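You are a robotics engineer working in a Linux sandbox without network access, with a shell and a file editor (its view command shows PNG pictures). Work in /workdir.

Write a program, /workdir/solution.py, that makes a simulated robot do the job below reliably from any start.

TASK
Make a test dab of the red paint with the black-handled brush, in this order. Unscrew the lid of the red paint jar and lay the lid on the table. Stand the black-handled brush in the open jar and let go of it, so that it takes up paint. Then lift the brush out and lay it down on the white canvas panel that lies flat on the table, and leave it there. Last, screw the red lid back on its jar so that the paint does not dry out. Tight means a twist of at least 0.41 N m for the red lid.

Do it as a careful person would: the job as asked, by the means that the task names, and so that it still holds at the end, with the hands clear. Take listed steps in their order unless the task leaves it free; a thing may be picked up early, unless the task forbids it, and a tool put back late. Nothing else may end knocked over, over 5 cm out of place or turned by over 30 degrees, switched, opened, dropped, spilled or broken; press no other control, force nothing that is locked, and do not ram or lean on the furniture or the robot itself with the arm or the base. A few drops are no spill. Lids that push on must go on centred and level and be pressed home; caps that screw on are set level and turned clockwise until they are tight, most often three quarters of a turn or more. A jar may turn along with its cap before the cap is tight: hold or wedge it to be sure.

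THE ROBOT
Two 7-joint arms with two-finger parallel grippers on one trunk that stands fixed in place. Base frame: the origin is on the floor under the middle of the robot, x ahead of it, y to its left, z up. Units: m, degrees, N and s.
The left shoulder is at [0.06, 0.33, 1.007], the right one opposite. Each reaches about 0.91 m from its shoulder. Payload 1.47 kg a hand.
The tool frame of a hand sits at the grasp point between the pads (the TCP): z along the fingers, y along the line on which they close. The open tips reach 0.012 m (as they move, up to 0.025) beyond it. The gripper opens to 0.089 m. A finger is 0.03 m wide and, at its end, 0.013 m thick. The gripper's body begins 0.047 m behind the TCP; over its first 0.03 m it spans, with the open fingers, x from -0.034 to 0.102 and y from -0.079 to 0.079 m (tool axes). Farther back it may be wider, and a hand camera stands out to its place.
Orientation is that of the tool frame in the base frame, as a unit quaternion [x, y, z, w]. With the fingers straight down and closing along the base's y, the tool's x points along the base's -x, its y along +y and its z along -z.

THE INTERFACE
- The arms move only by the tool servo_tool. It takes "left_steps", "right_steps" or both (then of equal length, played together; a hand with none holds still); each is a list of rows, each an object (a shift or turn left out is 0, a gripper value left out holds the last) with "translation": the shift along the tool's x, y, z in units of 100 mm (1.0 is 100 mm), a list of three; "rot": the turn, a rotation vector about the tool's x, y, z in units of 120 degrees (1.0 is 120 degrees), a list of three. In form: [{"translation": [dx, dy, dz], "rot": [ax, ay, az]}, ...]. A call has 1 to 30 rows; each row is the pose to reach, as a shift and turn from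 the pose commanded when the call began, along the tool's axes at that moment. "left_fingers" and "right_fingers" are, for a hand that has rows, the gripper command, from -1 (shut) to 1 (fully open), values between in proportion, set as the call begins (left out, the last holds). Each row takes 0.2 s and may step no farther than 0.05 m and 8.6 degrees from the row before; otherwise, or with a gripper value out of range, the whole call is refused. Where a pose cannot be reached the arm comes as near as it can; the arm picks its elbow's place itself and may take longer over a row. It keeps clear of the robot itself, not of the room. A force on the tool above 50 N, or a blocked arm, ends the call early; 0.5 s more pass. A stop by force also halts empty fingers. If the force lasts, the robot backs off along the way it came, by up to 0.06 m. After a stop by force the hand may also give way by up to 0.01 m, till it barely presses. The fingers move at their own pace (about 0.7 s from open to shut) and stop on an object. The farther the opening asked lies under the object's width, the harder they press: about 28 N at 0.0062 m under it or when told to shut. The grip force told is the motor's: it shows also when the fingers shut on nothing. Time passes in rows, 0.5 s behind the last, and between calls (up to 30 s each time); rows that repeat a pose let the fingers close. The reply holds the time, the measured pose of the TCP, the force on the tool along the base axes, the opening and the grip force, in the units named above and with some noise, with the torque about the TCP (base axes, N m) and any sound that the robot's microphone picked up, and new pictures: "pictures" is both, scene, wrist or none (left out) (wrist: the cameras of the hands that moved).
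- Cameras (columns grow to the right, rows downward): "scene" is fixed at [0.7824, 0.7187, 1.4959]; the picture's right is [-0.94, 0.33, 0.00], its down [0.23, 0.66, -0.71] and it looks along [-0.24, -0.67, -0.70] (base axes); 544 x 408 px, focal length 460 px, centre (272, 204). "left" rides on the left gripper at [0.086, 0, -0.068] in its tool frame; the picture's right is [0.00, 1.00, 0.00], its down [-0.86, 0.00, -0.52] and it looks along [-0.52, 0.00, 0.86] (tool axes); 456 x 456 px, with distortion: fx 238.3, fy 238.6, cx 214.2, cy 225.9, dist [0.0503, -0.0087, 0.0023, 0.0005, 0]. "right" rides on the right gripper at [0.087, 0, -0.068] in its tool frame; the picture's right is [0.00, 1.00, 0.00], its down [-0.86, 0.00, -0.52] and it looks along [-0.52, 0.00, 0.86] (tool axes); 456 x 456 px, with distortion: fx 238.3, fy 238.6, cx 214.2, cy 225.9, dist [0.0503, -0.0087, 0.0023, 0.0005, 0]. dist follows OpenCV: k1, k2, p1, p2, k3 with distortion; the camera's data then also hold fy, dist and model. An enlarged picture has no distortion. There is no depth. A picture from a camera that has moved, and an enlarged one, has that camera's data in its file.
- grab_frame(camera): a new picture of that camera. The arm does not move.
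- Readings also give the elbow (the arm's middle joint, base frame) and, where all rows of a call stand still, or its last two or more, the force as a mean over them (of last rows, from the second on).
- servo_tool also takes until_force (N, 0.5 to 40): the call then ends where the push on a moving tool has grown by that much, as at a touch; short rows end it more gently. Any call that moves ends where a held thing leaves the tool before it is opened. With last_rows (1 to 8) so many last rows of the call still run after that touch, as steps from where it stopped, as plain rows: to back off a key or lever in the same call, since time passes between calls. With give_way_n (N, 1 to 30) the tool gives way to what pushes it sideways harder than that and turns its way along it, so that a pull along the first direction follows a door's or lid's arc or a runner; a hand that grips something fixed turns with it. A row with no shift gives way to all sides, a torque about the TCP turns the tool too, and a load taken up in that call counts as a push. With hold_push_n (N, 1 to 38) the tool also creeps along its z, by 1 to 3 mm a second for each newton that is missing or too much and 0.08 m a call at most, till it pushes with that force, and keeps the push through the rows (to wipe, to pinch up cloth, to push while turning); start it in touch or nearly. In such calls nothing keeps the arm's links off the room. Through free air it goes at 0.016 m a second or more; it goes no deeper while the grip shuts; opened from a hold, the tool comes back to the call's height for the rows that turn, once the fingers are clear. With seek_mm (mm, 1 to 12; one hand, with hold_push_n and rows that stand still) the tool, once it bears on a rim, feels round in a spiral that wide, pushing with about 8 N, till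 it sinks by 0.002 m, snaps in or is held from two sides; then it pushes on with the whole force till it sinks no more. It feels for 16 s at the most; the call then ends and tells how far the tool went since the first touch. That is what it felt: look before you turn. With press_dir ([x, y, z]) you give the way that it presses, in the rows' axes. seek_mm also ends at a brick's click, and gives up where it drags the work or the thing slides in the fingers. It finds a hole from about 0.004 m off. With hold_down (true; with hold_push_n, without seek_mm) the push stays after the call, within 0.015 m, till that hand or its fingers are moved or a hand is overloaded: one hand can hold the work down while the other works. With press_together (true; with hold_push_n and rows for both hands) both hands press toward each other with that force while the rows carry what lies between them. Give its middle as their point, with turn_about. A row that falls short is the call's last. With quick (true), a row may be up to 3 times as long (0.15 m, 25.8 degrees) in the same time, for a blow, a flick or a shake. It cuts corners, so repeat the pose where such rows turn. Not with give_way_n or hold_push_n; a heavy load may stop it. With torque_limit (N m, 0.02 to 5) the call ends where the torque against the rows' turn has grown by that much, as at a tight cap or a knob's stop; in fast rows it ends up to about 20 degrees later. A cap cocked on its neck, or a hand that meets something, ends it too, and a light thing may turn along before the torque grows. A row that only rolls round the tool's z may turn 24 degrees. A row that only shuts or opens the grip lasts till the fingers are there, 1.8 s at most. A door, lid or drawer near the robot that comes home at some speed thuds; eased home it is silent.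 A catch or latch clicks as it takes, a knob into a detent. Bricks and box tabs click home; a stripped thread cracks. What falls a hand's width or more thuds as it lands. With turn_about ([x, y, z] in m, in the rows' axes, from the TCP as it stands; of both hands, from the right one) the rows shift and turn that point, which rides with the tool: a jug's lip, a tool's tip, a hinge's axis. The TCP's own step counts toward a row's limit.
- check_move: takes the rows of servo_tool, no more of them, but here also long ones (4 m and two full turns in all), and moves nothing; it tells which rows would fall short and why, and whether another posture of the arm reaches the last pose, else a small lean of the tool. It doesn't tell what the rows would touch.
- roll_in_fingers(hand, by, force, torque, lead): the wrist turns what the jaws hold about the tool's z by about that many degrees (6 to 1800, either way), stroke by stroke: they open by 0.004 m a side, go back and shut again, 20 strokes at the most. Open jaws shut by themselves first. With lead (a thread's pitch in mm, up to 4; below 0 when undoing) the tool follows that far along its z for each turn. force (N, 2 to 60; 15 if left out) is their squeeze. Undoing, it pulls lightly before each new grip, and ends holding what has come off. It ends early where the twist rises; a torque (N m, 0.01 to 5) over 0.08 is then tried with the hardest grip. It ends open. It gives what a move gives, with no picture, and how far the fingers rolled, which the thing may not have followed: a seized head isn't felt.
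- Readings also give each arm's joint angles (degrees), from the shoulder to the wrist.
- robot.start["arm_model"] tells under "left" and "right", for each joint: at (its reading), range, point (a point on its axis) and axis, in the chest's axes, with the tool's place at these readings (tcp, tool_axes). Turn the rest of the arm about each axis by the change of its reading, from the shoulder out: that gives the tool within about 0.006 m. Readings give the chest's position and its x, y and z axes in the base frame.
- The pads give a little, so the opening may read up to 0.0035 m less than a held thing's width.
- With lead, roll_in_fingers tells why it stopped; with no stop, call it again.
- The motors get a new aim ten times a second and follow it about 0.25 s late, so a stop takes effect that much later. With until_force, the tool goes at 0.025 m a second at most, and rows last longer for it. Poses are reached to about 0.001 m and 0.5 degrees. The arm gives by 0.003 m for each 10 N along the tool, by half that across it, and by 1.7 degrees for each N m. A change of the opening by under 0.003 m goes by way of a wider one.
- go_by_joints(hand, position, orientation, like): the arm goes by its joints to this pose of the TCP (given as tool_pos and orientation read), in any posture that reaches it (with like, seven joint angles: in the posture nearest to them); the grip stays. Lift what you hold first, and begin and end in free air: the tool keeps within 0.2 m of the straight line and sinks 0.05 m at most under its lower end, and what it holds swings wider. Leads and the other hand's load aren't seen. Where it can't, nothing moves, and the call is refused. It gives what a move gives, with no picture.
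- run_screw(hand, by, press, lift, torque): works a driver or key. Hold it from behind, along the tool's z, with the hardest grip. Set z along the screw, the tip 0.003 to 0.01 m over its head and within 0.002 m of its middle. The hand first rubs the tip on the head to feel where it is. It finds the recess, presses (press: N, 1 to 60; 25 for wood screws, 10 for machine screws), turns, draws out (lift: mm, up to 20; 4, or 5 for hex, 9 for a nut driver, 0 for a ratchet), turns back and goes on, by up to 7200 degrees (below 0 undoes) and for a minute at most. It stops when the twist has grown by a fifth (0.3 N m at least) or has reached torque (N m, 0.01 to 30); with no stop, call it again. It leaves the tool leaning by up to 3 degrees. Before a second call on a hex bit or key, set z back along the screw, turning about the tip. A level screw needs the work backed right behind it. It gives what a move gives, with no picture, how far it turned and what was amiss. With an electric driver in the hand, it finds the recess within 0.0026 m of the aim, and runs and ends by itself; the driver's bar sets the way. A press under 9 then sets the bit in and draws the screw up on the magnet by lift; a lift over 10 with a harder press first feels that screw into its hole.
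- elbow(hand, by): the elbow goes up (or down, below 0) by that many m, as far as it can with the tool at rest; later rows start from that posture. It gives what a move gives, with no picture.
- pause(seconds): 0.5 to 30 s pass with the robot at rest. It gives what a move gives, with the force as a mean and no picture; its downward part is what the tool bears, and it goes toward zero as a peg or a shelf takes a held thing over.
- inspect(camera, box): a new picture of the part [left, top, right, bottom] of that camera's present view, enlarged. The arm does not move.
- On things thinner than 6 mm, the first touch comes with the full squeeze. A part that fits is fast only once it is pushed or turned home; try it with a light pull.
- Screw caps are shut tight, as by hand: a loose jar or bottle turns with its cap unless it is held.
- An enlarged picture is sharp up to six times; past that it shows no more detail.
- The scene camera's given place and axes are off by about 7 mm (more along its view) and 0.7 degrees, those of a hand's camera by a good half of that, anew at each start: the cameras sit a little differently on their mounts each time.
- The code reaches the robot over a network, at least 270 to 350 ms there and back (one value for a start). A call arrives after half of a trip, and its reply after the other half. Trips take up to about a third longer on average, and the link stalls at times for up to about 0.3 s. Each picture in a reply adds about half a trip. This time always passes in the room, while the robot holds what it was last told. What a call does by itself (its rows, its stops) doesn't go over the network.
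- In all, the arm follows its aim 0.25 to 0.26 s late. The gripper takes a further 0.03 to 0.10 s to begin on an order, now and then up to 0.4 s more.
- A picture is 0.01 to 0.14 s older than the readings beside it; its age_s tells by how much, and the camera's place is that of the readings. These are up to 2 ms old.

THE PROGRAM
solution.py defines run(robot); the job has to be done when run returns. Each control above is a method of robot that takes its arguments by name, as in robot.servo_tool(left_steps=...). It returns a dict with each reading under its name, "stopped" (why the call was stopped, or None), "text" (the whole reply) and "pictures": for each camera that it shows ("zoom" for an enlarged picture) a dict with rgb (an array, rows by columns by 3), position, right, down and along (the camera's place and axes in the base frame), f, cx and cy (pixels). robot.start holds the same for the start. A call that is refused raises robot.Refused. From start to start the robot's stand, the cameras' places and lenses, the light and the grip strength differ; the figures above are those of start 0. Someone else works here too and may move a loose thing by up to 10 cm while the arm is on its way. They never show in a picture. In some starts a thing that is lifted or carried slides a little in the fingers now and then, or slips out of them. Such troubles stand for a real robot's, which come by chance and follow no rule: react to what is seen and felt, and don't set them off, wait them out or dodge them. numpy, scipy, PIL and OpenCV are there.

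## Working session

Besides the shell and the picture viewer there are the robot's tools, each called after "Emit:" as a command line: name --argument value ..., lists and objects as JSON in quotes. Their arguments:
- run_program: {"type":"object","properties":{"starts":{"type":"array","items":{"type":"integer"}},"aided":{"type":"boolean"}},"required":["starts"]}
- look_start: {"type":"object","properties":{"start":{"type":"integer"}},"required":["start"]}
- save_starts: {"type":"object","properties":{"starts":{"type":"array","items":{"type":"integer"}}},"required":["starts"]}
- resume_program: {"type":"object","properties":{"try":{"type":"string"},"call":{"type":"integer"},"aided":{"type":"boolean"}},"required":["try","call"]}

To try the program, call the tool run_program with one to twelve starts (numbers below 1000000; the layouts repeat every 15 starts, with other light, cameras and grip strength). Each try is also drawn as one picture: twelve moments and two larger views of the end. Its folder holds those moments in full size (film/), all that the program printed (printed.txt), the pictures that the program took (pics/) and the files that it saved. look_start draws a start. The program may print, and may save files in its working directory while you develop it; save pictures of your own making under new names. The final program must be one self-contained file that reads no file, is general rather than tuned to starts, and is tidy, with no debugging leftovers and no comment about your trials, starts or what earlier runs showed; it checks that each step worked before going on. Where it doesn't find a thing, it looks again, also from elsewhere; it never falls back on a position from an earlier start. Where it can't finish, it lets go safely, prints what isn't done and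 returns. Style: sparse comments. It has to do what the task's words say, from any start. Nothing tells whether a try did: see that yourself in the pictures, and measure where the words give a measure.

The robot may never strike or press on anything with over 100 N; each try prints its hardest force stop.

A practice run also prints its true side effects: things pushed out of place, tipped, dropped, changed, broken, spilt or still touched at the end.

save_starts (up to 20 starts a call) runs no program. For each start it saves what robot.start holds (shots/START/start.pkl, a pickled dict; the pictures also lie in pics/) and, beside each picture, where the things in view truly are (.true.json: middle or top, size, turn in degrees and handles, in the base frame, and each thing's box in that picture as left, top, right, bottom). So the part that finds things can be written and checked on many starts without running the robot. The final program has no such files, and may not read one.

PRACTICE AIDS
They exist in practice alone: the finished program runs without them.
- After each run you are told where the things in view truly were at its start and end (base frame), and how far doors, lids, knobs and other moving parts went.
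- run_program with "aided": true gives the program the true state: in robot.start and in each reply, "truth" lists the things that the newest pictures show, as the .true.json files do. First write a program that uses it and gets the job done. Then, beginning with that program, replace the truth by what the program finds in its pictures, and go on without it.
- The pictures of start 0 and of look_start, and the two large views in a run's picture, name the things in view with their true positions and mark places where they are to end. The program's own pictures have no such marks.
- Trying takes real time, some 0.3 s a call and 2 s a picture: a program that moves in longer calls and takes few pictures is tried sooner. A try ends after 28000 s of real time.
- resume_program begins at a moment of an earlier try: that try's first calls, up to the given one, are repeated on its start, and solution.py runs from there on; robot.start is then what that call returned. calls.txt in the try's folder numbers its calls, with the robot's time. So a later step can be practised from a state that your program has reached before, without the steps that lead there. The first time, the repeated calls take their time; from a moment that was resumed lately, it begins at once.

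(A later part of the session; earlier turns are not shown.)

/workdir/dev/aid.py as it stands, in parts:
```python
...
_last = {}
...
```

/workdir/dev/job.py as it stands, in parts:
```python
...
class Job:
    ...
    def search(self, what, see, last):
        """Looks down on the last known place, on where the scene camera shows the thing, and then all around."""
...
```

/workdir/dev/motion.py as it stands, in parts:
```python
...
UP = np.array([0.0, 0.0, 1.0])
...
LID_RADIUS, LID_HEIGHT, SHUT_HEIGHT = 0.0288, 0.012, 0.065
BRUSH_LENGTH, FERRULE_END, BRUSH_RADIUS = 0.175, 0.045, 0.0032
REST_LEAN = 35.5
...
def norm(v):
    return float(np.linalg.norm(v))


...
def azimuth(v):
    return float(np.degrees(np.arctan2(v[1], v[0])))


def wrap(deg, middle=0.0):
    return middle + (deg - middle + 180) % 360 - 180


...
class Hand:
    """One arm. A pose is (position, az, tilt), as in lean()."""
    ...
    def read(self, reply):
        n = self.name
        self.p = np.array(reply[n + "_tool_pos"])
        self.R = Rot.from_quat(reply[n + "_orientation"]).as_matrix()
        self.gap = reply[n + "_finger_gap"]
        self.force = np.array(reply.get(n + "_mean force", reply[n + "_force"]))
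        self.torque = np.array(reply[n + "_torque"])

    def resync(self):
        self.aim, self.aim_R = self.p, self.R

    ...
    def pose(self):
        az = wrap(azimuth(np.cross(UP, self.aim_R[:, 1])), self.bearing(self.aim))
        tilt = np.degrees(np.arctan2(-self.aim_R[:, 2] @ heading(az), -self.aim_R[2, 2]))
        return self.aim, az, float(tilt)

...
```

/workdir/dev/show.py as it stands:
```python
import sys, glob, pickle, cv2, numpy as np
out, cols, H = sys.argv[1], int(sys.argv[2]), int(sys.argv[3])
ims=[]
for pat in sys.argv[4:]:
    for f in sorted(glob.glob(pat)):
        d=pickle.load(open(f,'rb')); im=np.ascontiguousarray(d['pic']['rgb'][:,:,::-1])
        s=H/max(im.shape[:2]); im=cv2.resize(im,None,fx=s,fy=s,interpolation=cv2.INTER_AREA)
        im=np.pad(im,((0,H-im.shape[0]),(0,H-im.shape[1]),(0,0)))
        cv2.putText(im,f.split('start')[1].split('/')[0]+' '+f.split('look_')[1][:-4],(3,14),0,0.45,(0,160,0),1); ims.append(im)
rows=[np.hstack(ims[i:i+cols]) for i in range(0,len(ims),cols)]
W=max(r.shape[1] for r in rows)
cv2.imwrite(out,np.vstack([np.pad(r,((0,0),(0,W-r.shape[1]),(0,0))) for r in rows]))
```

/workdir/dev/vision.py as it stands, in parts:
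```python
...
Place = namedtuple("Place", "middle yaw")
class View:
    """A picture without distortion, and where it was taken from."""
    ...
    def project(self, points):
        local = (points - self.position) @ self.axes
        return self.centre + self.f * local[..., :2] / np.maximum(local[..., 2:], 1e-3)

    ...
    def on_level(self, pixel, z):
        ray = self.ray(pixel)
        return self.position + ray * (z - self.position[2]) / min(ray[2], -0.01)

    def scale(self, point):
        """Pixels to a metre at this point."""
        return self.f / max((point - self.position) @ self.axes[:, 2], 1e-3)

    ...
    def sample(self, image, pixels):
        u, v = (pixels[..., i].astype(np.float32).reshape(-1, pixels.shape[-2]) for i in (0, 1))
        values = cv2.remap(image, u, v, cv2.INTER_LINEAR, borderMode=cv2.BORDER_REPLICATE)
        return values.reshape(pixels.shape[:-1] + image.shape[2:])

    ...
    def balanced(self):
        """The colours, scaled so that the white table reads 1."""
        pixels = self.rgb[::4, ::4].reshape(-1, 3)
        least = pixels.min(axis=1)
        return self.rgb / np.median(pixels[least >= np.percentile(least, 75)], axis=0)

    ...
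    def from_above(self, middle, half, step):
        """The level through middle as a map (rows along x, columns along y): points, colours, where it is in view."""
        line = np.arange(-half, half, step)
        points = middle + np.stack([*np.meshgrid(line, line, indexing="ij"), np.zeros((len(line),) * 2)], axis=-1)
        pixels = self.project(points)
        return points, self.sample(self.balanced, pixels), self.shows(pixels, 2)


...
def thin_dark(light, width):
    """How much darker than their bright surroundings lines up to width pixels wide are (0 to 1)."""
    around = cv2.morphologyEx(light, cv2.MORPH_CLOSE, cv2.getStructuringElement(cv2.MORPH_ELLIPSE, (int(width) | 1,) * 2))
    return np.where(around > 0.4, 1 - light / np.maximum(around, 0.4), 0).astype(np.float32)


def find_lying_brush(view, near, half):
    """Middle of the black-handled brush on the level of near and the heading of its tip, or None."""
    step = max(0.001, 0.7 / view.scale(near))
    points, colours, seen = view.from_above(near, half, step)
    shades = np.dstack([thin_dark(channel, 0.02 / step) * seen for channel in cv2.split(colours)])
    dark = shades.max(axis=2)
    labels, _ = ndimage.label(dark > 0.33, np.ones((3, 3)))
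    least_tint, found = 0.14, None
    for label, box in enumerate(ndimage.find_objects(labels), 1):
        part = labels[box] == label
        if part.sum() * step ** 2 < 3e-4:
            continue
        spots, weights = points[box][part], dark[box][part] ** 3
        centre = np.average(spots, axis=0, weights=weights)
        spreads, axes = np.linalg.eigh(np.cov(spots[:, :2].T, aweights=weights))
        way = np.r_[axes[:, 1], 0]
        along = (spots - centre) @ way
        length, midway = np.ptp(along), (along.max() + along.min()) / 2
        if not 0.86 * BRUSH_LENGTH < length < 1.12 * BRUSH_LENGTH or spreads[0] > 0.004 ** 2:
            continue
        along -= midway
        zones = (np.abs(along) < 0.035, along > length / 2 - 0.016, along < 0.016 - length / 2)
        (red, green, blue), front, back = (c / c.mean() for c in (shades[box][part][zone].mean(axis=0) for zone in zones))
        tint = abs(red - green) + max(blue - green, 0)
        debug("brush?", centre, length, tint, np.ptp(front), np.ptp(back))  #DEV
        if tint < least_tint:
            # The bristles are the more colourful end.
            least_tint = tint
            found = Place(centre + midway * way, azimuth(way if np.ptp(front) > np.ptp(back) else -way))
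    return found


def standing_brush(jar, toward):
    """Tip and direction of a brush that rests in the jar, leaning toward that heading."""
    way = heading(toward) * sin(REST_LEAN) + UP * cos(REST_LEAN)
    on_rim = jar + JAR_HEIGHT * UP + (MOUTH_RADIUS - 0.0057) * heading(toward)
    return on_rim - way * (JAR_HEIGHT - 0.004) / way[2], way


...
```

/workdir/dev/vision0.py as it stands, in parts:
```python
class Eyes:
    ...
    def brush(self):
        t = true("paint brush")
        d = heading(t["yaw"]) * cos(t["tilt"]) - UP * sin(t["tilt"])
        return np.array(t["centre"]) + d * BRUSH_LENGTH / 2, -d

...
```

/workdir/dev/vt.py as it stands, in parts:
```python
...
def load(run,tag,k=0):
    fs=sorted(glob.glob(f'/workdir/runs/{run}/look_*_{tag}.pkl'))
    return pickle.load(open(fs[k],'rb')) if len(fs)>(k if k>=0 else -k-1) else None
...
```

Emit:
run_program --starts '[1001,2017,31003,40444,52385,600126,71717,8888,999999,123456,250007,777]'

```text
start 1001: the program ran to its end; ended at 386 s after 237 calls; force stops 0; side effects: none; picture: runs/019_start1001/film.png
truly, at the start (base frame, m): jar of red paint middle [0.65, 0.1, 0.781], turned -90.0 degrees; paint brush middle [0.65, 0.25, 0.753], turned -90.0 degrees; small canvas panel middle [0.68, -0.21, 0.752], turned -90.0 degrees; red lid middle [0.65, 0.1, 0.809], turned -90.0 degrees
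truly, at the end (base frame, m): jar of red paint middle [0.651, 0.096, 0.781], turned -80.0 degrees; paint brush middle [0.679, -0.21, 0.757], turned -39.0 degrees; small canvas panel middle [0.68, -0.211, 0.752], turned -90.0 degrees; red lid middle [0.651, 0.096, 0.809], turned -58.0 degrees
truly, parts that move: black turntable turns from 0 (shut) to 360 (open) degrees: -0 at the start, -0 to -0 on the way, -0 at the end
Done.

start 2017: the program ran to its end; ended at 359 s after 227 calls; force stops 0; side effects: none; picture: runs/019_start2017/film.png
truly, at the start (base frame, m): jar of red paint middle [0.65, 0.05, 0.781], turned -90.0 degrees; paint brush middle [0.65, 0.2, 0.753], turned -90.0 degrees; small canvas panel middle [0.68, -0.26, 0.752], turned -90.0 degrees; red lid middle [0.65, 0.05, 0.809], turned -90.0 degrees
truly, at the end (base frame, m): jar of red paint middle [0.649, 0.046, 0.781], turned -80.0 degrees; paint brush middle [0.674, -0.258, 0.757], turned -39.0 degrees; small canvas panel middle [0.68, -0.26, 0.752], turned -90.0 degrees; red lid middle [0.649, 0.046, 0.809], turned -59.0 degrees
truly, parts that move: black turntable turns from 0 (shut) to 360 (open) degrees: -0 at the start, -0 to -0 on the way, -0 at the end
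Done.

start 31003: the program ran to its end; ended at 388 s after 230 calls; force stops 0; side effects: none; picture: runs/019_start31003/film.png
truly, at the start (base frame, m): jar of red paint middle [0.65, 0.1, 0.781], turned -90.0 degrees; paint brush middle [0.65, 0.25, 0.753], turned -90.0 degrees; small canvas panel middle [0.68, -0.21, 0.752], turned -90.0 degrees; red lid middle [0.65, 0.1, 0.809], turned -90.0 degrees
truly, at the end (base frame, m): jar of red paint middle [0.649, 0.097, 0.781], turned -80.0 degrees; paint brush middle [0.679, -0.21, 0.757], turned -39.0 degrees; small canvas panel middle [0.68, -0.21, 0.752], turned -90.0 degrees; red lid middle [0.649, 0.097, 0.809], turned -58.0 degrees
truly, parts that move: black turntable turns from 0 (shut) to 360 (open) degrees: -0 at the start, -0 to -0 on the way, -0 at the end
Done.

start 40444: the program ran to its end; ended at 344 s after 219 calls; force stops 0; side effects: none; picture: runs/019_start40444/film.png
truly, at the start (base frame, m): jar of red paint middle [0.65, 0.05, 0.781], turned -90.0 degrees; paint brush middle [0.65, 0.2, 0.753], turned -90.0 degrees; small canvas panel middle [0.68, -0.26, 0.752], turned -90.0 degrees; red lid middle [0.65, 0.05, 0.809], turned -90.0 degrees
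truly, at the end (base frame, m): jar of red paint middle [0.651, 0.047, 0.781], turned -80.0 degrees; paint brush middle [0.675, -0.258, 0.757], turned -39.0 degrees; small canvas panel middle [0.68, -0.26, 0.752], turned -90.0 degrees; red lid middle [0.651, 0.047, 0.809], turned -58.0 degrees
truly, parts that move: black turntable turns from 0 (shut) to 360 (open) degrees: -0 at the start, -0 to -0 on the way, -0 at the end
Done.

start 52385: the program ran to its end; ended at 380 s after 222 calls; force stops 0; side effects: none; picture: runs/019_start52385/film.png
truly, at the start (base frame, m): jar of red paint middle [0.65, 0.1, 0.781], turned -90.0 degrees; paint brush middle [0.65, 0.25, 0.753], turned -90.0 degrees; small canvas panel middle [0.68, -0.21, 0.752], turned -90.0 degrees; red lid middle [0.65, 0.1, 0.809], turned -90.0 degrees
truly, at the end (base frame, m): jar of red paint middle [0.652, 0.099, 0.781], turned -80.0 degrees; paint brush middle [0.683, -0.212, 0.757], turned -39.0 degrees; small canvas panel middle [0.68, -0.21, 0.752], turned -90.0 degrees; red lid middle [0.652, 0.099, 0.809], turned -58.0 degrees
truly, parts that move: black turntable turns from 0 (shut) to 360 (open) degrees: -0 at the start, -0 to -0 on the way, -0 at the end
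Done.

start 600126: the program ran to its end; ended at 360 s after 221 calls; force stops 0; side effects: none; picture: runs/019_start600126/film.png
truly, at the start (base frame, m): jar of red paint middle [0.65, 0.15, 0.781], turned -90.0 degrees; paint brush middle [0.65, 0.3, 0.753], turned -90.0 degrees; small canvas panel middle [0.68, -0.16, 0.752], turned -90.0 degrees; red lid middle [0.65, 0.15, 0.809], turned -90.0 degrees
truly, at the end (base frame, m): jar of red paint middle [0.651, 0.147, 0.781], turned -81.0 degrees; paint brush middle [0.679, -0.161, 0.757], turned -39.0 degrees; small canvas panel middle [0.68, -0.161, 0.752], turned -90.0 degrees; red lid middle [0.651, 0.147, 0.809], turned -57.0 degrees
truly, parts that move: black turntable turns from 0 (shut) to 360 (open) degrees: -0 at the start, -0 to -0 on the way, -0 at the end
Done.

start 71717: the program ran to its end; ended at 355 s after 218 calls; force stops 0; side effects: none; picture: runs/019_start71717/film.png
truly, at the start (base frame, m): jar of red paint middle [0.65, 0.1, 0.781], turned -90.0 degrees; paint brush middle [0.65, 0.25, 0.753], turned -90.0 degrees; small canvas panel middle [0.68, -0.21, 0.752], turned -90.0 degrees; red lid middle [0.65, 0.1, 0.809], turned -90.0 degrees
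truly, at the end (base frame, m): jar of red paint middle [0.651, 0.096, 0.781], turned -81.0 degrees; paint brush middle [0.68, -0.212, 0.757], turned -39.0 degrees; small canvas panel middle [0.68, -0.21, 0.752], turned -90.0 degrees; red lid middle [0.651, 0.096, 0.809], turned -60.0 degrees
truly, parts that move: black turntable turns from 0 (shut) to 360 (open) degrees: -0 at the start, -0 to -0 on the way, -0 at the end
Done.

start 8888: the program ran to its end; ended at 348 s after 221 calls; force stops 0; side effects: none; picture: runs/019_start8888/film.png
truly, at the start (base frame, m): jar of red paint middle [0.65, 0.1, 0.781], turned -90.0 degrees; paint brush middle [0.65, 0.25, 0.753], turned -90.0 degrees; small canvas panel middle [0.68, -0.21, 0.752], turned -90.0 degrees; red lid middle [0.65, 0.1, 0.809], turned -90.0 degrees
truly, at the end (base frame, m): jar of red paint middle [0.648, 0.098, 0.781], turned -80.0 degrees; paint brush middle [0.685, -0.209, 0.757], turned -38.0 degrees; small canvas panel middle [0.681, -0.21, 0.752], turned -90.0 degrees; red lid middle [0.648, 0.098, 0.809], turned -59.0 degrees
truly, parts that move: black turntable turns from 0 (shut) to 360 (open) degrees: -0 at the start, -0 to -0 on the way, -0 at the end
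Done.

start 999999: the program ran to its end; ended at 383 s after 230 calls; force stops 0; side effects: none; picture: runs/019_start999999/film.png
truly, at the start (base frame, m): jar of red paint middle [0.65, 0.15, 0.781], turned -90.0 degrees; paint brush middle [0.65, 0.3, 0.753], turned -90.0 degrees; small canvas panel middle [0.68, -0.16, 0.752], turned -90.0 degrees; red lid middle [0.65, 0.15, 0.809], turned -90.0 degrees
truly, at the end (base frame, m): jar of red paint middle [0.652, 0.146, 0.781], turned -80.0 degrees; paint brush middle [0.678, -0.162, 0.757], turned -38.0 degrees; small canvas panel middle [0.68, -0.161, 0.752], turned -90.0 degrees; red lid middle [0.652, 0.146, 0.809], turned -59.0 degrees
truly, parts that move: black turntable turns from 0 (shut) to 360 (open) degrees: -0 at the start, -0 to -0 on the way, -0 at the end; white jog knob turns from -90 (shut) to 90 (open) degrees: -0 at the start, -0 to -0 on the way, -0 at the end
dip_brush: the left hand did not arrive (out of reach)
Done.

start 123456: the program ran to its end; ended at 372 s after 232 calls; force stops 0; side effects: none; picture: runs/019_start123456/film.png
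truly, at the start (base frame, m): jar of red paint middle [0.65, 0.15, 0.781], turned -90.0 degrees; paint brush middle [0.65, 0.3, 0.753], turned -90.0 degrees; small canvas panel middle [0.68, -0.16, 0.752], turned -90.0 degrees; red lid middle [0.65, 0.15, 0.809], turned -90.0 degrees
truly, at the end (base frame, m): jar of red paint middle [0.651, 0.148, 0.781], turned -80.0 degrees; paint brush middle [0.682, -0.162, 0.757], turned -39.0 degrees; small canvas panel middle [0.68, -0.161, 0.752], turned -90.0 degrees; red lid middle [0.651, 0.148, 0.809], turned -57.0 degrees
truly, parts that move: black turntable turns from 0 (shut) to 360 (open) degrees: -0 at the start, -0 to -0 on the way, -0 at the end
Done.

start 250007: the program ran to its end; ended at 365 s after 228 calls; force stops 0; side effects: none; picture: runs/019_start250007/film.png
truly, at the start (base frame, m): jar of red paint middle [0.65, 0.1, 0.781], turned -90.0 degrees; paint brush middle [0.65, 0.25, 0.753], turned -90.0 degrees; small canvas panel middle [0.68, -0.21, 0.752], turned -90.0 degrees; red lid middle [0.65, 0.1, 0.809], turned -90.0 degrees
truly, at the end (base frame, m): jar of red paint middle [0.651, 0.097, 0.781], turned -81.0 degrees; paint brush middle [0.679, -0.209, 0.757], turned -39.0 degrees; small canvas panel middle [0.681, -0.21, 0.752], turned -90.0 degrees; red lid middle [0.651, 0.097, 0.809], turned -62.0 degrees
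truly, parts that move: black turntable turns from 0 (shut) to 360 (open) degrees: -0 at the start, -0 to -0 on the way, -0 at the end
Done.

start 777: the program ran to its end; ended at 360 s after 230 calls; force stops 0; side effects: none; picture: runs/019_start777/film.png
truly, at the start (base frame, m): jar of red paint middle [0.65, 0.1, 0.781], turned -90.0 degrees; paint brush middle [0.65, 0.25, 0.753], turned -90.0 degrees; small canvas panel middle [0.68, -0.21, 0.752], turned -90.0 degrees; red lid middle [0.65, 0.1, 0.809], turned -90.0 degrees
truly, at the end (base frame, m): jar of red paint middle [0.652, 0.097, 0.781], turned -81.0 degrees; paint brush middle [0.68, -0.213, 0.757], turned -37.0 degrees; small canvas panel middle [0.68, -0.211, 0.752], turned -90.0 degrees; red lid middle [0.652, 0.097, 0.809], turned -58.0 degrees
truly, parts that move: black turntable turns from 0 (shut) to 360 (open) degrees: -0 at the start, -0 to -0 on the way, -0 at the end
Done.
```

```bash
cd /workdir && python3 dev/sum.py '019_*'; head -1 runs/019_start777/log.txt; grep -n -B12 -A6 TROUBLE runs/019_start999999/log.txt | cut -c1-260
```

```text
 777 fing 1.00 tab +0.2 pull 4/0/0/0 sag 25>26.0,38>37.5 tipz 1 stand 0.65@58 in 48 held -0,2,-0 s0.84 t-0 sunk 2.6 turn 256 +6 0.64 -0.68 srch 3 g 28
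1001 fing 1.00 tab +0.4 pull 4/-0/-0/-0 sag 25>23.5,38>37.5 tipz 7 stand 0.67@54 in 45 held -0,0,-1 s0.84 t-1 sunk -1.4 turn 254 +5 0.59 -0.58 srch 6 g 28
2017 fing 1.00 tab +0.2 pull 4/0/0/0 sag 25>24.5,38>38.5 tipz 4 stand 0.66@54 in 46 held -0,1,-1 s0.86 t-1 sunk 2.9 turn 255 +6 0.62 -0.62 srch 3 g 28
8888 fing 1.00 tab +0.2 pull 5/0/0/0 sag 25>24.5,38>37.0 tipz 5 stand 0.67@54 in 48 held 0,-1,-0 s0.90 t-0 sunk -0.6 turn 255 +6 0.71 -0.71 srch 3 g 29 MOVED:panel30
31003 fing 1.00 tab +0.5 pull 3/0/0/0 sag 25>25.0,38>38.0 tipz 3 stand 0.67@54 in 46 held 0,2,0 s0.83 t-0 sunk 2.3 turn 255 +5 0.61 -0.61 srch 3 g 28
40444 fing 1.00 tab +0.4 pull 5/-0/-0/-0 sag 25>25.0,38>37.5 tipz 3 stand 0.71@53 in 47 held -0,0,-1 s0.86 t-0 sunk 3.1 turn 255 +5 0.6 -0.56 srch 3 g 28
52385 fing 1.00 tab +0.2 pull 4/0/0/0 sag 25>26.5,38>38.0 tipz -0 stand 0.70@57 in 45 held 0,2,-1 s0.83 t-0 sunk 3.0 turn 254 +5 0.63 -0.62 srch 3 g 29
71717 fing 1.00 tab +0.2 pull 5/-0/-0/-0 sag 25>26.0,38>37.5 tipz 4 stand 0.66@53 in 42 held 0,0,0 s0.86 t-0 sunk 1.8 turn 255 +6 0.63 -0.65 srch 3 g 28
123456 fing 1.00 tab +0.2 pull 3/0/0/0 sag 25>23.5,38>36.0 tipz 6 stand 0.66@63 in 44 held 0,-0,-1 s0.86 t-0 sunk 3.2 turn 255 +5 0.62 -0.6 srch 3 g 28
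250007 fing 1.00 tab +0.3 pull 5/0/0/0 sag 25>24.5,38>38.0 tipz 4 stand 0.63@54 in 45 held -1,0,-0 s0.86 t-0 sunk 2.5 turn 256 +7 0.67 -0.71 srch 4 g 28
600126 fing 1.00 tab +0.4 pull 4/0/0/0 sag 25>24.5,38>37.5 tipz 6 stand 0.72@63 in 45 held 0,-1,-1 s0.82 t-0 sunk 2.9 turn 255 +5 0.59 -0.57 srch 3 g 28
999999 fing 1.00 tab +0.3 pull 5/0/0/0 sag 25>22.5,38>38.5 tipz 6 stand 0.68@64 in 44 held -0,0,0 s0.86 t-0 sunk 2.6 turn 255 +5 0.64 -0.64 srch 4 g 28 MOVED:panel26
       ! dip_brush the left hand did not arrive (out of reach)
  cwd /workdir/runs/019_start777
111-[135.9] r [0.6142, 0.0125, 0.9548] az=75,-71 gap=0.0889 g=0.2 F=[0.2, 0.0, 0.0] Tz=0.0 q=[31, 23, -15, 110, 102, 57, -129]  
112-[139.0] r [0.404, -0.4915, 1.0501] az=90,0 gap=0.0889 g=0.1 F=[-0.8, -0.6, -0.1] Tz=0.0 q=[-22, -19, -2, 123, -1, 76, -115]  
113-  == stand the brush in the jar
114-  <025 scene search>
115-  brush? [0.67, 0.2946, 0.7535] 0.1727 0.0264 0.1466 0.5973
116-[144.0] l [0.5492, 0.303, 0.9608] az=-3,-35 gap=0.0704 g=0.1 F=[0.3, -0.5, -0.7] Tz=0.01 q=[6, -12, -3, 147, -5, 10, 4]  
117-  <026 left search>
118-  brush? [0.6489, 0.2903, 0.7535] 0.173 0.0445 0.2167 0.8646
119-  brush? [0.8799, 0.2733, 0.7535] 0.1666 0.043 0.0765 0.078
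120-  search black-handled brush ([0.67, 0.2978, 0.7535], -90) ([0.8824, 0.2828, 0.7535], -105)
121-[148.3] l [0.7953, 0.3053, 0.8949] az=-77,-28 gap=0.0501 g=0.2 F=[-0.3, -0.9, -0.8] Tz=-0.02 q=[-5, 69, -9, 25, 36, 84, -88]  ['left hand out of reach, approached as far as the arm can: row 12 (row 12: the arm is stretched; short by 0.02 m and 5.0 degrees)
122-[149.3] l [0.7956, 0.3051, 0.8952] az=-77,-28 gap=0.0501 g=0.1 F=[0.0, 0.1, 0.3] Tz=0.03 q=[-5, 70, -9, 25, 36, 84, -88]  ['left hand out of reach, approached as far as the arm can: row 1 (row 1: the arm is stretched; short by 0.008 m and 2.0 degrees)']
123:  TROUBLE dip_brush the left hand did not arrive (out of reach)
124-  <027 scene search>
125-[153.2] l [0.5295, 0.1608, 0.9601] az=-20,-35 gap=0.0501 g=0.1 F=[0.8, 0.6, 0.0] Tz=-0.03 q=[18, -11, 1, 146, 1, 10, -1]  
126-  <028 left search>
127-  brush? [0.6484, 0.2959, 0.7535] 0.169 0.055 0.2315 0.7915
128-  search black-handled brush ([0.6426, 0.1179, 1.0071], 0) ([0.6484, 0.2954, 0.7535], -90)
129-[157.3] l [0.6484, 0.321, 0.8697] az=-90,-25 gap=0.0501 g=0.2 F=[-0.8, -0.2, -0.2] Tz=0.03 q=[13, 34, -27, 92, 42, 69, -120]  
```

```bash
cd /workdir && for s in 1001 250007 8888; do echo == $s; grep -E "search|brush\?|panel |shut jar|touch|lid in hand|sunk" runs/019_start$s/log.txt | cut -c1-150; done; python3 dev/show.py tmp/m.png 3 456 'runs/019_start999999/look_026*' 'runs/019_start999999/look_028*' 'runs/019_start999999/look_*look_at_tip*'
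```

```text
== 1001
  <001 scene search>
  shut jar? [0.6418, 0.1167, 0.8194] [0.6401, 0.1066, 0.798] 0.9778
  <003 left search>
  shut jar? [0.6436, 0.1019, 0.8004] [0.6448, 0.1015, 0.7947] 0.9556
  search jar with the red lid ([0.6401, 0.1066, 0.739], 0) ([0.6448, 0.1015, 0.7357], 0)
  panel 0.782
  touch [0.0001, -0.0004, 0.0147]
  touch [0.0008, 0.0, 0.0012]
  <027 scene search>
  brush? [0.6413, 0.2584, 0.7536] 0.1707 0.0001 0.0527 0.4832
  brush? [0.8406, -0.4145, 0.7536] 0.16 0.443 0.1873 0.1446
  <028 left search>
  brush? [0.6472, 0.2437, 0.7536] 0.171 0.0287 0.1898 0.5378
  search black-handled brush ([0.6413, 0.2596, 0.7536], -90) ([0.6473, 0.2501, 0.7536], -90)
  brush? [0.6501, 0.2447, 0.7536] 0.173 0.013 0.1879 0.8173
  touch [-0.0001, 0.001, -0.0002]
  panel 0.6942
  <036 scene search>
  panel 0.696
  <037 left search>
  panel 0.465
  search panel ([0.6427, 0.1179, 1.0071], 54) None
  <038 left search>
  panel 0.4205
  search panel ([0.6777, 0.384, 1.0071], 54) None
  <039 left search>
  panel 1.9659
  search panel ([0.5904, -0.2003, 1.0071], 54) ([0.6764, -0.2083, 0.7544], 0)
  panel 1.8651
  close_in panel ([0.6764, -0.2083, 0.7544], 0) ([0.6784, -0.2083, 0.7544], 0)
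  touch [0.0001, -0.0003, 0.0001]
  <044 left search>
  brush? [0.6785, -0.2101, 0.7536] 0.174 0.0104 0.1198 0.3004
  search black-handled brush ([0.6784, -0.2083, 0.7576], -39) ([0.6766, -0.2086, 0.7536], -40)
  panel 1.9201
  touch [0.0007, 0.0022, -0.0001]
  lid in hand [-0.0013, -0.0003, 0.0206] [-0.0018, -0.0001, 0.0199] 0.8444 -0.7598
  touch [-0.0007, -0.0003, -0.0054]
  sunk [-0.0007, -0.0003, -0.0014] [1.6, 1.0, -0.2]
== 250007
  <001 scene search>
  shut jar? [0.6574, 0.1164, 0.8217] [0.6523, 0.1056, 0.812] 1.0
  <003 left search>
  shut jar? [0.6514, 0.1006, 0.8121] [0.6535, 0.1, 0.8007] 0.9667
  search jar with the red lid ([0.6523, 0.1056, 0.753], 0) ([0.6535, 0.1, 0.7417], 0)
  panel 1.0766
  touch [0.0002, -0.0003, 0.0086]
  touch [-0.0001, -0.0003, 0.0015]
  <025 scene search>
  brush? [0.6516, 0.258, 0.7535] 0.1755 0.0183 0.1132 0.582
  brush? [0.8574, -0.4355, 0.7535] 0.1738 0.3767 0.1056 0.1644
  <026 left search>
  brush? [0.6498, 0.245, 0.7535] 0.172 0.0288 0.2327 0.5293
  search black-handled brush ([0.6516, 0.2538, 0.7535], -91) ([0.6498, 0.2508, 0.7535], -90)
  brush? [0.6505, 0.2441, 0.7535] 0.172 0.0295 0.3586 1.0449
  touch [0.001, -0.0002, 0.0002]
  panel 0.7034
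  <034 left search>
  panel 1.3517
  search panel ([0.6815, -0.216, 0.7457], 0) ([0.6795, -0.208, 0.7543], 0)
  panel 1.3864
  close_in panel ([0.6795, -0.208, 0.7543], 0) ([0.6795, -0.208, 0.7543], 0)
  touch [-0.0004, -0.0008, 0.0001]
  <039 left search>
  brush? [0.6807, -0.2097, 0.7535] 0.1743 0.0487 0.328 0.1748
  search black-handled brush ([0.6795, -0.208, 0.7575], -39) ([0.68, -0.2091, 0.7535], 141)
  panel 1.3619
  touch [-0.0009, 0.0007, 0.0001]
  lid in hand [0.0001, 0.0008, 0.0198] [-0.0007, 0.0009, 0.0194] 0.8556 -0.1186
  touch [0.0014, 0.0012, 0.0052]
[280.3] l [0.6505, 0.101, 0.8305] az=75,14 gap=0.0571 g=28.0 F=[-1.6, 0.5, 7.2] Tz=-0.02 q=[52, 54, -54, 80, 58, 74, 62] row 3 (left hand): it sank an
  sunk [-0.0002, -0.0012, 0.0025] [-1.62, 0.47, 7.2]
== 8888
  <001 scene search>
  shut jar? [0.6495, 0.1132, 0.8005] [0.6483, 0.1106, 0.7978] 1.0
  <003 left search>
  shut jar? [0.6521, 0.0967, 0.8117] [0.6532, 0.0959, 0.8029] 0.9444
  search jar with the red lid ([0.6483, 0.1106, 0.7388], 0) ([0.6532, 0.0959, 0.7439], 0)
  panel 1.536
  touch [-0.0, -0.0004, 0.0063]
  touch [0.0001, 0.0008, 0.0015]
  <025 scene search>
  brush? [0.6507, 0.2697, 0.7534] 0.1723 0.0123 0.0905 0.5205
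  brush? [0.8667, -0.3946, 0.7534] 0.1896 0.4428 0.1521 0.3079
  <026 left search>
  brush? [0.6506, 0.2455, 0.7534] 0.174 0.0129 0.1175 0.6278
  search black-handled brush ([0.6507, 0.2685, 0.7534], -90) ([0.6505, 0.2505, 0.7534], -90)
  brush? [0.6508, 0.2459, 0.7534] 0.174 0.0192 0.1654 0.7555
  touch [0.0003, 0.0005, 0.0002]
  panel 0.9182
  panel 1.3484
  close_in panel ([0.6852, -0.1801, 0.7542], 0) ([0.6812, -0.2101, 0.7542], 0)
  panel 1.3764
  close_in panel ([0.6812, -0.2101, 0.7542], 0) ([0.6812, -0.2101, 0.7542], 0)
  touch [0.002, 0.0002, 0.0003]
  <039 left search>
  brush? [0.6857, -0.2097, 0.7534] 0.176 0.0244 0.1484 0.2847
  search black-handled brush ([0.6812, -0.2101, 0.7574], -39) ([0.6859, -0.2098, 0.7534], -38)
  panel 1.3492
  touch [-0.0007, 0.0001, 0.0001]
  lid in hand [0.0007, 0.0013, 0.0192] [0.0009, 0.0003, 0.0191] 0.9 -0.4118
  touch [0.0006, -0.0008, -0.0046]
  sunk [0.0006, -0.0008, -0.0006] [-0.8, -0.1, 0.2]
```

View /workdir/tmp/m.png

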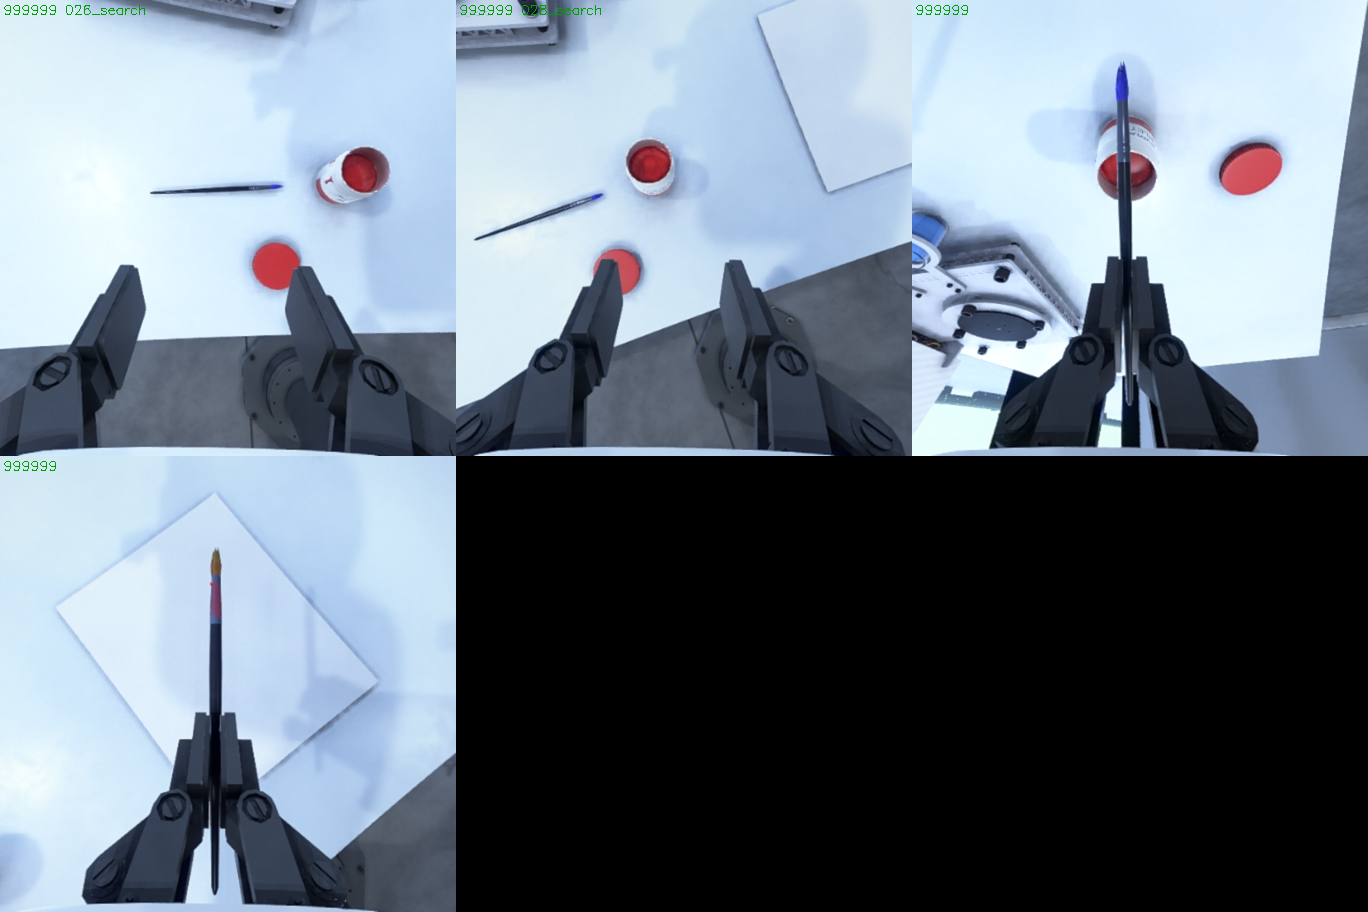

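```bash
cd /workdir && cat dev/vt.py | head -30; cat > tmp/bt.py <<'E'
import sys,glob,pickle,re,numpy as np
exec(open('dev/motion.py').read()+open('dev/vision.py').read())
def debug(*a): pass
from multiprocessing import Pool
def cands(view, near, half):
    step = max(0.001, 0.7 / view.scale(near))
    points, colours, seen = view.from_above(near, half, step)
    shades = np.dstack([thin_dark(channel, 0.02 / step) * seen for channel in cv2.split(colours)])
    dark = shades.max(axis=2)
    labels, _ = ndimage.label(dark > 0.33, np.ones((3, 3)))
    out=[]
    for label, box in enumerate(ndimage.find_objects(labels), 1):
        part = labels[box] == label
        if part.sum() * step ** 2 < 3e-4: continue
        spots, weights = points[box][part], dark[box][part] ** 3
        centre = np.average(spots, axis=0, weights=weights)
        spreads, axes = np.linalg.eigh(np.cov(spots[:, :2].T, aweights=weights))
        way = np.r_[axes[:, 1], 0]
        along = (spots - centre) @ way
        length, midway = np.ptp(along), (along.max() + along.min()) / 2
        if not 0.8 * BRUSH_LENGTH < length < 1.2 * BRUSH_LENGTH or spreads[0] > 0.005 ** 2: continue
        along -= midway
        sh=shades[box][part]
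        mid=sh[np.abs(along)<0.035].mean(axis=0); r,g,b=mid/mid.mean()
        tint = abs(r - g) + max(b - g, 0)
        m=centre+midway*way
        line=m+np.linspace(-length/2,length/2,40)[:,None]*way
        side=np.cross(UP,way)
        grid=line[:,None]+np.r_[-0.03:-0.011:0.003,0.012:0.031:0.003][:,None]*side
        gl=view.sample(view.balanced.min(axis=2),view.project(grid))
        ground=np.percentile(gl,10)
        col=lambda z: np.ptp(sh[z].mean(axis=0)/sh[z].mean()) if z.any() else 0
        pix=lambda z: np.mean(np.ptp(sh[z]-sh[z].mean(axis=1,keepdims=True)*mid/mid.mean(),axis=1))
        out.append(dict(m=m,way=way,length=length,w=spreads[0]**.5,tint=tint,ground=ground,
            e16=(col(along>length/2-.016),col(along<.016-length/2)),
            p45=(pix(along>length/2-.045),pix(along<.045-length/2)),
            area=((along>length/2-.05).sum()/len(along),(along<.05-length/2).sum()/len(along))))
    return out
def one(f):
    d=pickle.load(open(f,'rb'))
    if 'rgb' not in d['pic']: return []
    v=View(d['cam'],d['pic'],-d['hands']['left'][1]@d['shift'] if d['cam']=='left' else 0.0)
    if d['cam']=='scene': near=np.array([.65,.1,.7535]); half=.55
    else: near=v.on_level(v.centre-[0,40],.7535); half=.32
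    return [(f,d['cam'],c) for c in cands(v,near,half)]
if __name__=='__main__':
    fs=[f for f in glob.glob('runs/01[789]_*/look_*.pkl') if re.search(r'_(search|pick_brush|survey|dab|brush_lies_on_panel)\.pkl',f)]
    R=sum(Pool(8).map(one,fs),[]); pickle.dump(R,open('tmp/bt.pkl','wb')); print(len(fs),len(R))
E
nproc; time python3 tmp/bt.py
cat > tmp/bt2.py <<'E'
import pickle,numpy as np,collections
R=pickle.load(open('tmp/bt.pkl','rb')); G=collections.defaultdict(list)
for f,cam,c in R:
    m=c['m']
    if abs(m[0]-.65)<.04 and .15<m[1]<.35: k='dry'; t=np.array([0,-1,0])
    elif abs(m[0]-.68)<.04 and -.3<m[1]<-.12: k='wet'; t=np.array([.78,-.63,0])
    elif m[1]<-.33 and m[0]>.78: k='others'; t=np.array([1,0,0])
    else: k='false'; t=np.array([1,0,0]); print(f[5:],m.round(2),{a:np.round(b,3).tolist() for a,b in c.items() if a not in('m','way')})
    s=1 if c['way']@t>0 else -1
    G[k,cam].append([c['length'],c['w']*1000,c['tint'],c['ground'],s*np.subtract(*c['e16']),max(c['e16']),s*np.subtract(*c['p45']),max(c['p45']),s*np.subtract(*c['area'])])
np.set_printoptions(precision=3,suppress=True,linewidth=150)
print('len w tint ground de16 e16 dp45 p45 darea')
for k,v in sorted(G.items()): v=np.array(v); print(k,len(v)); print(' ',v.min(0)); print(' ',v.max(0))
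E
python3 tmp/bt2.py | cut -c1-260 | tail -40
```

```text
import sys, glob, pickle, os
src=''.join(open('/workdir/dev/'+f).read() for f in ('motion.py','vision.py'))
def debug(*a): pass
exec(compile(src,'src','exec'))
np.set_printoptions(precision=4,suppress=True,linewidth=200)
def load(run,tag,k=0):
    fs=sorted(glob.glob(f'/workdir/runs/{run}/look_*_{tag}.pkl'))
    return pickle.load(open(fs[k],'rb')) if len(fs)>(k if k>=0 else -k-1) else None
RUNS=sorted(os.path.basename(p) for p in glob.glob('/workdir/runs/01[24]_start*'))
def save(ims,cols,name='/workdir/tmp/a.png'):
    ims=[np.clip(i,0,255).astype(np.uint8)[:,:,::-1] if i.ndim==3 else np.repeat(np.clip(i,0,255).astype(np.uint8)[:,:,None],3,2) for i in ims]
    H=max(i.shape[0] for i in ims); W=max(i.shape[1] for i in ims)
    ims=[np.pad(i,((0,H-i.shape[0]),(0,W-i.shape[1]),(0,0))) for i in ims]
    ims+= [np.zeros_like(ims[0])]*(-len(ims)%cols)
    cv2.imwrite(name,np.vstack([np.hstack(ims[i:i+cols]) for i in range(0,len(ims),cols)]))
def dots(im,uv,c=(0,255,0),r=1):
    for u,v in np.reshape(uv,(-1,2)):
        if abs(u)<5000 and abs(v)<5000: cv2.circle(im,(int(round(u)),int(round(v))),r,c,-1)
_S={}
def calib(run):
    if run not in _S:
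        d=load(run,'brushnear-brush'); p,R,g=d['hands']['left']; _S[run]=fit_fingers(View('left',d['pic']),p,R,g)[0]
    return _S[run]
def V(run,d): return View(d['cam'],d['pic'],-d['hands']['left'][1]@calib(run) if d['cam']=='left' else 0.0)
2
362 361
019_start600126/look_026_search.pkl [0.88 0.27 0.75] {'length': 0.142, 'w': 0.002, 'tint': 0.041999999433755875, 'ground': 0.39500001072883606, 'e16': [0.08900000154972076, 0.06499999761581421], 'p45': [0.00800000037997961, 0.014000000432133675], 'area': [0.28
018_start42/look_035_dab.pkl [0.59 0.25 0.75] {'length': 0.161, 'w': 0.001, 'tint': 0.07900000363588333, 'ground': 0.2759999930858612, 'e16': [0.23000000417232513, 0.17299999296665192], 'p45': [0.026000000536441803, 0.014000000432133675], 'area': [0.244, 0.368
019_start8888/look_025_search.pkl [ 0.39 -0.45  0.75] {'length': 0.179, 'w': 0.001, 'tint': 0.04399999976158142, 'ground': 0.24400000274181366, 'e16': [0.11699999868869781, 0.13300000131130219], 'p45': [0.007000000216066837, 0.013000000268220901], 'area': [0.2
019_start8888/look_001_search.pkl [ 0.39 -0.45  0.75] {'length': 0.177, 'w': 0.001, 'tint': 0.04399999976158142, 'ground': 0.24300000071525574, 'e16': [0.12600000202655792, 0.14499999582767487], 'p45': [0.00800000037997961, 0.013000000268220901], 'area': [0.25
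018_start36/look_033_dab.pkl [0.57 0.31 0.75] {'length': 0.176, 'w': 0.001, 'tint': 0.050999999046325684, 'ground': 0.3009999990463257, 'e16': [0.08799999952316284, 0.8790000081062317], 'p45': [0.017999999225139618, 0.1379999965429306], 'area': [0.223, 0.332]}
019_start40444/look_026_search.pkl [0.88 0.18 0.75] {'length': 0.142, 'w': 0.002, 'tint': 0.04800000041723251, 'ground': 0.5230000019073486, 'e16': [0.07999999821186066, 0.0689999982714653], 'p45': [0.006000000052154064, 0.009999999776482582], 'area': [0.291, 
019_start999999/look_026_search.pkl [0.88 0.28 0.75] {'length': 0.167, 'w': 0.002, 'tint': 0.04600000008940697, 'ground': 0.40400001406669617, 'e16': [0.07500000298023224, 0.07699999958276749], 'p45': [0.007000000216066837, 0.008999999612569809], 'area': [0.30
017_start24/look_036_search.pkl [0.72 0.21 0.75] {'length': 0.176, 'w': 0.002, 'tint': 0.0430000014603138, 'ground': 0.20499999821186066, 'e16': [3.0, 0.17299999296665192], 'p45': [0.5090000033378601, 0.00800000037997961], 'area': [0.345, 0.232]}
019_start1001/look_038_search.pkl [0.9  0.31 0.75] {'length': 0.168, 'w': 0.001, 'tint': 0.017000000923871994, 'ground': 0.46399998664855957, 'e16': [0.08699999749660492, 0.06199999898672104], 'p45': [0.012000000104308128, 0.006000000052154064], 'area': [0.222
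019_start1001/look_037_search.pkl [0.72 0.13 0.75] {'length': 0.173, 'w': 0.003, 'tint': 0.02500000037252903, 'ground': 0.14900000393390656, 'e16': [3.0, 0.13300000131130219], 'p45': [0.5210000276565552, 0.01600000075995922], 'area': [0.347, 0.238]}
len w tint ground de16 e16 dp45 p45 darea
('dry', 'left') 145
  [0.149 1.431 0.001 0.759 0.305 0.42  0.045 0.082 0.028]
  [0.176 2.116 0.103 0.976 0.785 1.174 0.154 0.198 0.203]
('dry', 'scene') 106
  [ 0.142  1.237  0.001  0.221 -0.031  0.203 -0.006  0.021  0.033]
  [0.179 2.139 0.065 0.963 0.542 0.742 0.106 0.124 0.186]
('false', 'left') 6
  [ 0.142  1.147  0.017  0.149 -2.867  0.077 -0.505  0.009 -0.163]
  [ 0.176  2.568  0.048  0.523  0.025  3.     0.006  0.521 -0.013]
('false', 'scene') 4
  [ 0.161  0.954  0.044  0.243 -0.058  0.133 -0.012  0.013  0.053]
  [0.179 1.401 0.079 0.301 0.79  0.879 0.12  0.138 0.124]
('others', 'scene') 28
  [ 0.142  1.852  0.217  0.713 -0.115  0.095 -0.05   0.065 -0.1  ]
  [0.19  3.53  0.614 0.86  0.318 0.433 0.045 0.226 0.133]
('wet', 'left') 72
  [ 0.172  1.481  0.01   0.846 -0.157  0.185  0.073  0.109  0.08 ]
  [0.178 1.872 0.049 0.948 0.225 0.343 0.15  0.159 0.162]
real	0m31.079s
user	0m53.870s
sys	0m6.990s
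```

```bash
cd /workdir && python3 - <<'E'
p='dev/vision.py'; s=open(p).read()
old=s[s.index('def find_lying_brush'):s.index('def standing_brush')]
new='''def find_lying_brush(view, near, half):
    """Middle of the black-handled brush on the level of near and the heading of its tip, or None."""
    step = max(0.001, 0.7 / view.scale(near))
    points, colours, seen = view.from_above(near, half, step)
    shades = np.dstack([thin_dark(channel, 0.02 / step) * seen for channel in cv2.split(colours)])
    dark = shades.max(axis=2)
    labels, _ = ndimage.label(dark > 0.33, np.ones((3, 3)))
    found = []
    for label, box in enumerate(ndimage.find_objects(labels), 1):
        part = labels[box] == label
        if part.sum() * step ** 2 < 3e-4:
            continue
        spots, shade, weights = points[box][part], shades[box][part], dark[box][part] ** 3
        centre = np.average(spots, axis=0, weights=weights)
        spreads, axes = np.linalg.eigh(np.cov(spots[:, :2].T, aweights=weights))
        way = np.r_[axes[:, 1], 0]
        along = (spots - centre) @ way
        length, midway = np.ptp(along), (along.max() + along.min()) / 2
        if not 0.86 * BRUSH_LENGTH < length < 1.12 * BRUSH_LENGTH or spreads[0] > 0.004 ** 2:
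            continue
        middle, along = centre + midway * way, along - midway
        handle = shade[np.abs(along) < 0.035].mean(axis=0)
        red, green, blue = handle = handle / handle.mean()
        black = abs(red - green) + max(blue - green, 0) < 0.14
        sides = [view.sample(view.balanced.min(axis=2), view.project(spots + side * np.cross(UP, way))) for side in (-0.014, 0.014)]
        # The end with the bristles is the thicker and more colourful one.
        colour = np.ptp(shade - shade.mean(axis=1, keepdims=True) * handle, axis=1)
        ends = [sign * along > length / 2 - HEAD_LENGTH for sign in (1, -1)]
        front, back = (colour[end].mean() + end.mean() / 2 for end in ends)
        debug("brush?", middle, length, black, np.median(sides, axis=1).min(), max(colour[end].mean() for end in ends), front - back)  #DEV
        if black and np.median(sides, axis=1).min() > 0.6 and max(colour[end].mean() for end in ends) > 0.018:
            found.append(Place(middle, azimuth(way if front > back else -way)))
    return min(found, key=lambda brush: norm(brush.middle - near), default=None)


'''
s=s.replace(old,new); open(p,'w').write(s)
p='dev/motion.py'; s=open(p).read()
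s=s.replace("BRUSH_LENGTH, FERRULE_END, BRUSH_RADIUS","BRUSH_LENGTH, HEAD_LENGTH, BRUSH_RADIUS"); open(p,'w').write(s)
E
cat > tmp/bt3.py <<'E'
import sys,glob,pickle,re,numpy as np,collections
exec(open('dev/motion.py').read()+open('dev/vision.py').read())
L=[]
def debug(*a): L.append(a)
from multiprocessing import Pool
def one(f):
    d=pickle.load(open(f,'rb'))
    v=View(d['cam'],d['pic'],-d['hands']['left'][1]@d['shift'] if d['cam']=='left' else 0.0)
    if d['cam']=='scene': near=np.array([.65,.1,.7535]); half=.55
    else: near=v.on_level(v.centre-[0,40],.7535); half=.32
    L.clear(); r=find_lying_brush(v,near,half)
    return f,d['cam'],r and (r.middle,r.yaw),list(L)
if __name__=='__main__':
    fs=[f for f in glob.glob('runs/01[789]_*/look_*.pkl') if re.search(r'_(search|pick_brush|survey|dab|brush_lies_on_panel)\.pkl',f)]
    C=collections.Counter()
    for f,cam,r,l in Pool(2).map(one,fs):
        for a in l:
            m=a[1]; true=abs(m[0]-.65)<.04 and .15<m[1]<.35 or abs(m[0]-.68)<.04 and -.3<m[1]<-.12
            if a[3] and (not true or a[4]<.7 or a[5]<.03 or abs(a[6])<.04): print(f[5:],cam,true,m.round(2),np.round(a[2:],3))
        if r is None: C[cam,'none']+=1; continue
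        m,y=r
        k='dry' if abs(m[0]-.65)<.04 and .15<m[1]<.35 and abs(wrap(y+90))<6 else 'wet' if abs(m[0]-.68)<.04 and -.3<m[1]<-.12 and abs(wrap(y+39))<6 else 'BAD'
        C[cam,k]+=1
        if k=='BAD': print('BAD',f,r)
    print(C)
E
python3 tmp/bt3.py
```

```text
018_start42/look_035_dab.pkl scene False [0.59 0.25 0.75] [ 0.161  1.     0.988  0.026 -0.047]
BAD runs/018_start42/look_035_dab.pkl (array([0.58992869, 0.25243625, 0.7535    ]), -80.81570654959047)
019_start8888/look_025_search.pkl scene False [ 0.39 -0.45  0.75] [ 0.179  1.     0.283  0.013 -0.03 ]
019_start8888/look_001_search.pkl scene False [ 0.39 -0.45  0.75] [ 0.177  1.     0.286  0.013 -0.038]
017_start28/look_025_search.pkl scene True [0.64 0.27 0.75] [ 0.157  1.     0.887  0.028 -0.08 ]
018_start36/look_033_dab.pkl scene False [0.57 0.31 0.75] [ 0.176  1.     0.964  0.138 -0.169]
BAD runs/018_start36/look_033_dab.pkl (array([0.5677166 , 0.31289906, 0.7535    ]), -70.03992300783774)
019_start999999/look_026_search.pkl left False [0.88 0.28 0.75] [ 0.167  1.     0.488  0.009 -0.005]
017_start24/look_036_search.pkl left False [0.72 0.21 0.75] [0.176 1.    0.93  0.509 0.555]
BAD runs/017_start24/look_036_search.pkl (array([0.71834443, 0.20873129, 0.7535    ]), -135.62330868021616)
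019_start1001/look_038_search.pkl left False [0.9  0.31 0.75] [ 0.168  1.     0.525  0.012 -0.028]
019_start1001/look_037_search.pkl left False [0.72 0.13 0.75] [0.173 1.    0.823 0.521 0.558]
BAD runs/019_start1001/look_037_search.pkl (array([0.7243747 , 0.12775703, 0.7535    ]), -151.2122515929782)
Counter({('left', 'dry'): 144, ('scene', 'dry'): 100, ('left', 'wet'): 72, ('scene', 'none'): 33, ('left', 'none'): 9, ('scene', 'BAD'): 2, ('left', 'BAD'): 2})
```

```bash
cd /workdir && cat > dev/fault.py <<'E'


# dev only: practice drops, chosen by the start number
import re as _re
_start = int(_re.search(r"start(\d+)", os.getcwd()).group(1))
# (function on the stack, must not be on the stack, nth left play in it, share of its rows before the drop)
_DROPS = {1: ("lay_lid", 0, 0.2), 2: ("lay_lid", 1, 0.35), 3: ("lay_lid", 1, 0.9),
          4: ("stand_brush", 0, 0.3), 5: ("stand_brush", 1, 0.7), 6: ("stand_brush", "tip_in", 0.3),
          7: ("take_brush", "last", 0.9), 8: ("lay_brush", 1, 0.25), 9: ("put_brush", 1, 0.3),
          10: ("seat_lid", 0, 0.5), 11: ("seat_lid", 1, 0.6), 12: ("touch_down_seat", 0, 0.2)}
_drop = [_DROPS.get(_start % 100)]
_count = [0]
_play = Hand.play


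def _faulty(self, poses, gap=None, **options):
    if self.name == "left" and _drop[0] and gap is None:
        fn, nth, share = _drop[0]
        names = [f.function for f in _inspect.stack()]
        here = fn in names or fn == "touch_down_seat" and "touch_down" in names and "seat_lid" in names
        if here:
            hit = _count[0] == nth or nth == "tip_in" and options.get("until_force") == 3 or nth == "last" and _last.get("waited")
            if fn == "take_brush" and len(poses) == 20:
                _last["waited"] = True
            _count[0] += 1
            if hit:
                _drop[0] = None
                _play(self, poses[:max(1, int(len(poses) * share))], **options)
                debug("TROUBLE practice drop at", self.p)
                _play(self, [self.pose()] * 2, gap=self.gap + 0.012)
                _play(self, [self.pose()], gap=0)
                self.stopped = "dropped"
                self.resync()
                return False
    return _play(self, poses, gap=gap, **options)


Hand.play = _faulty
E
cat > dev/build.sh <<'E'
#!/bin/bash
cd /workdir
if [ "$1" = final ]; then cat dev/motion.py dev/vision.py dev/job.py | grep -v '#DEV$' > solution.py
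else cat dev/motion.py dev/vision.py dev/job.py dev/aid.py ${1:+dev/$1.py} > solution.py; fi
python3 -m py_compile solution.py && python3 -m pyflakes solution.py 2>/dev/null; wc -l solution.py
E
dev/build.sh fault
```

```text
1206 solution.py
```

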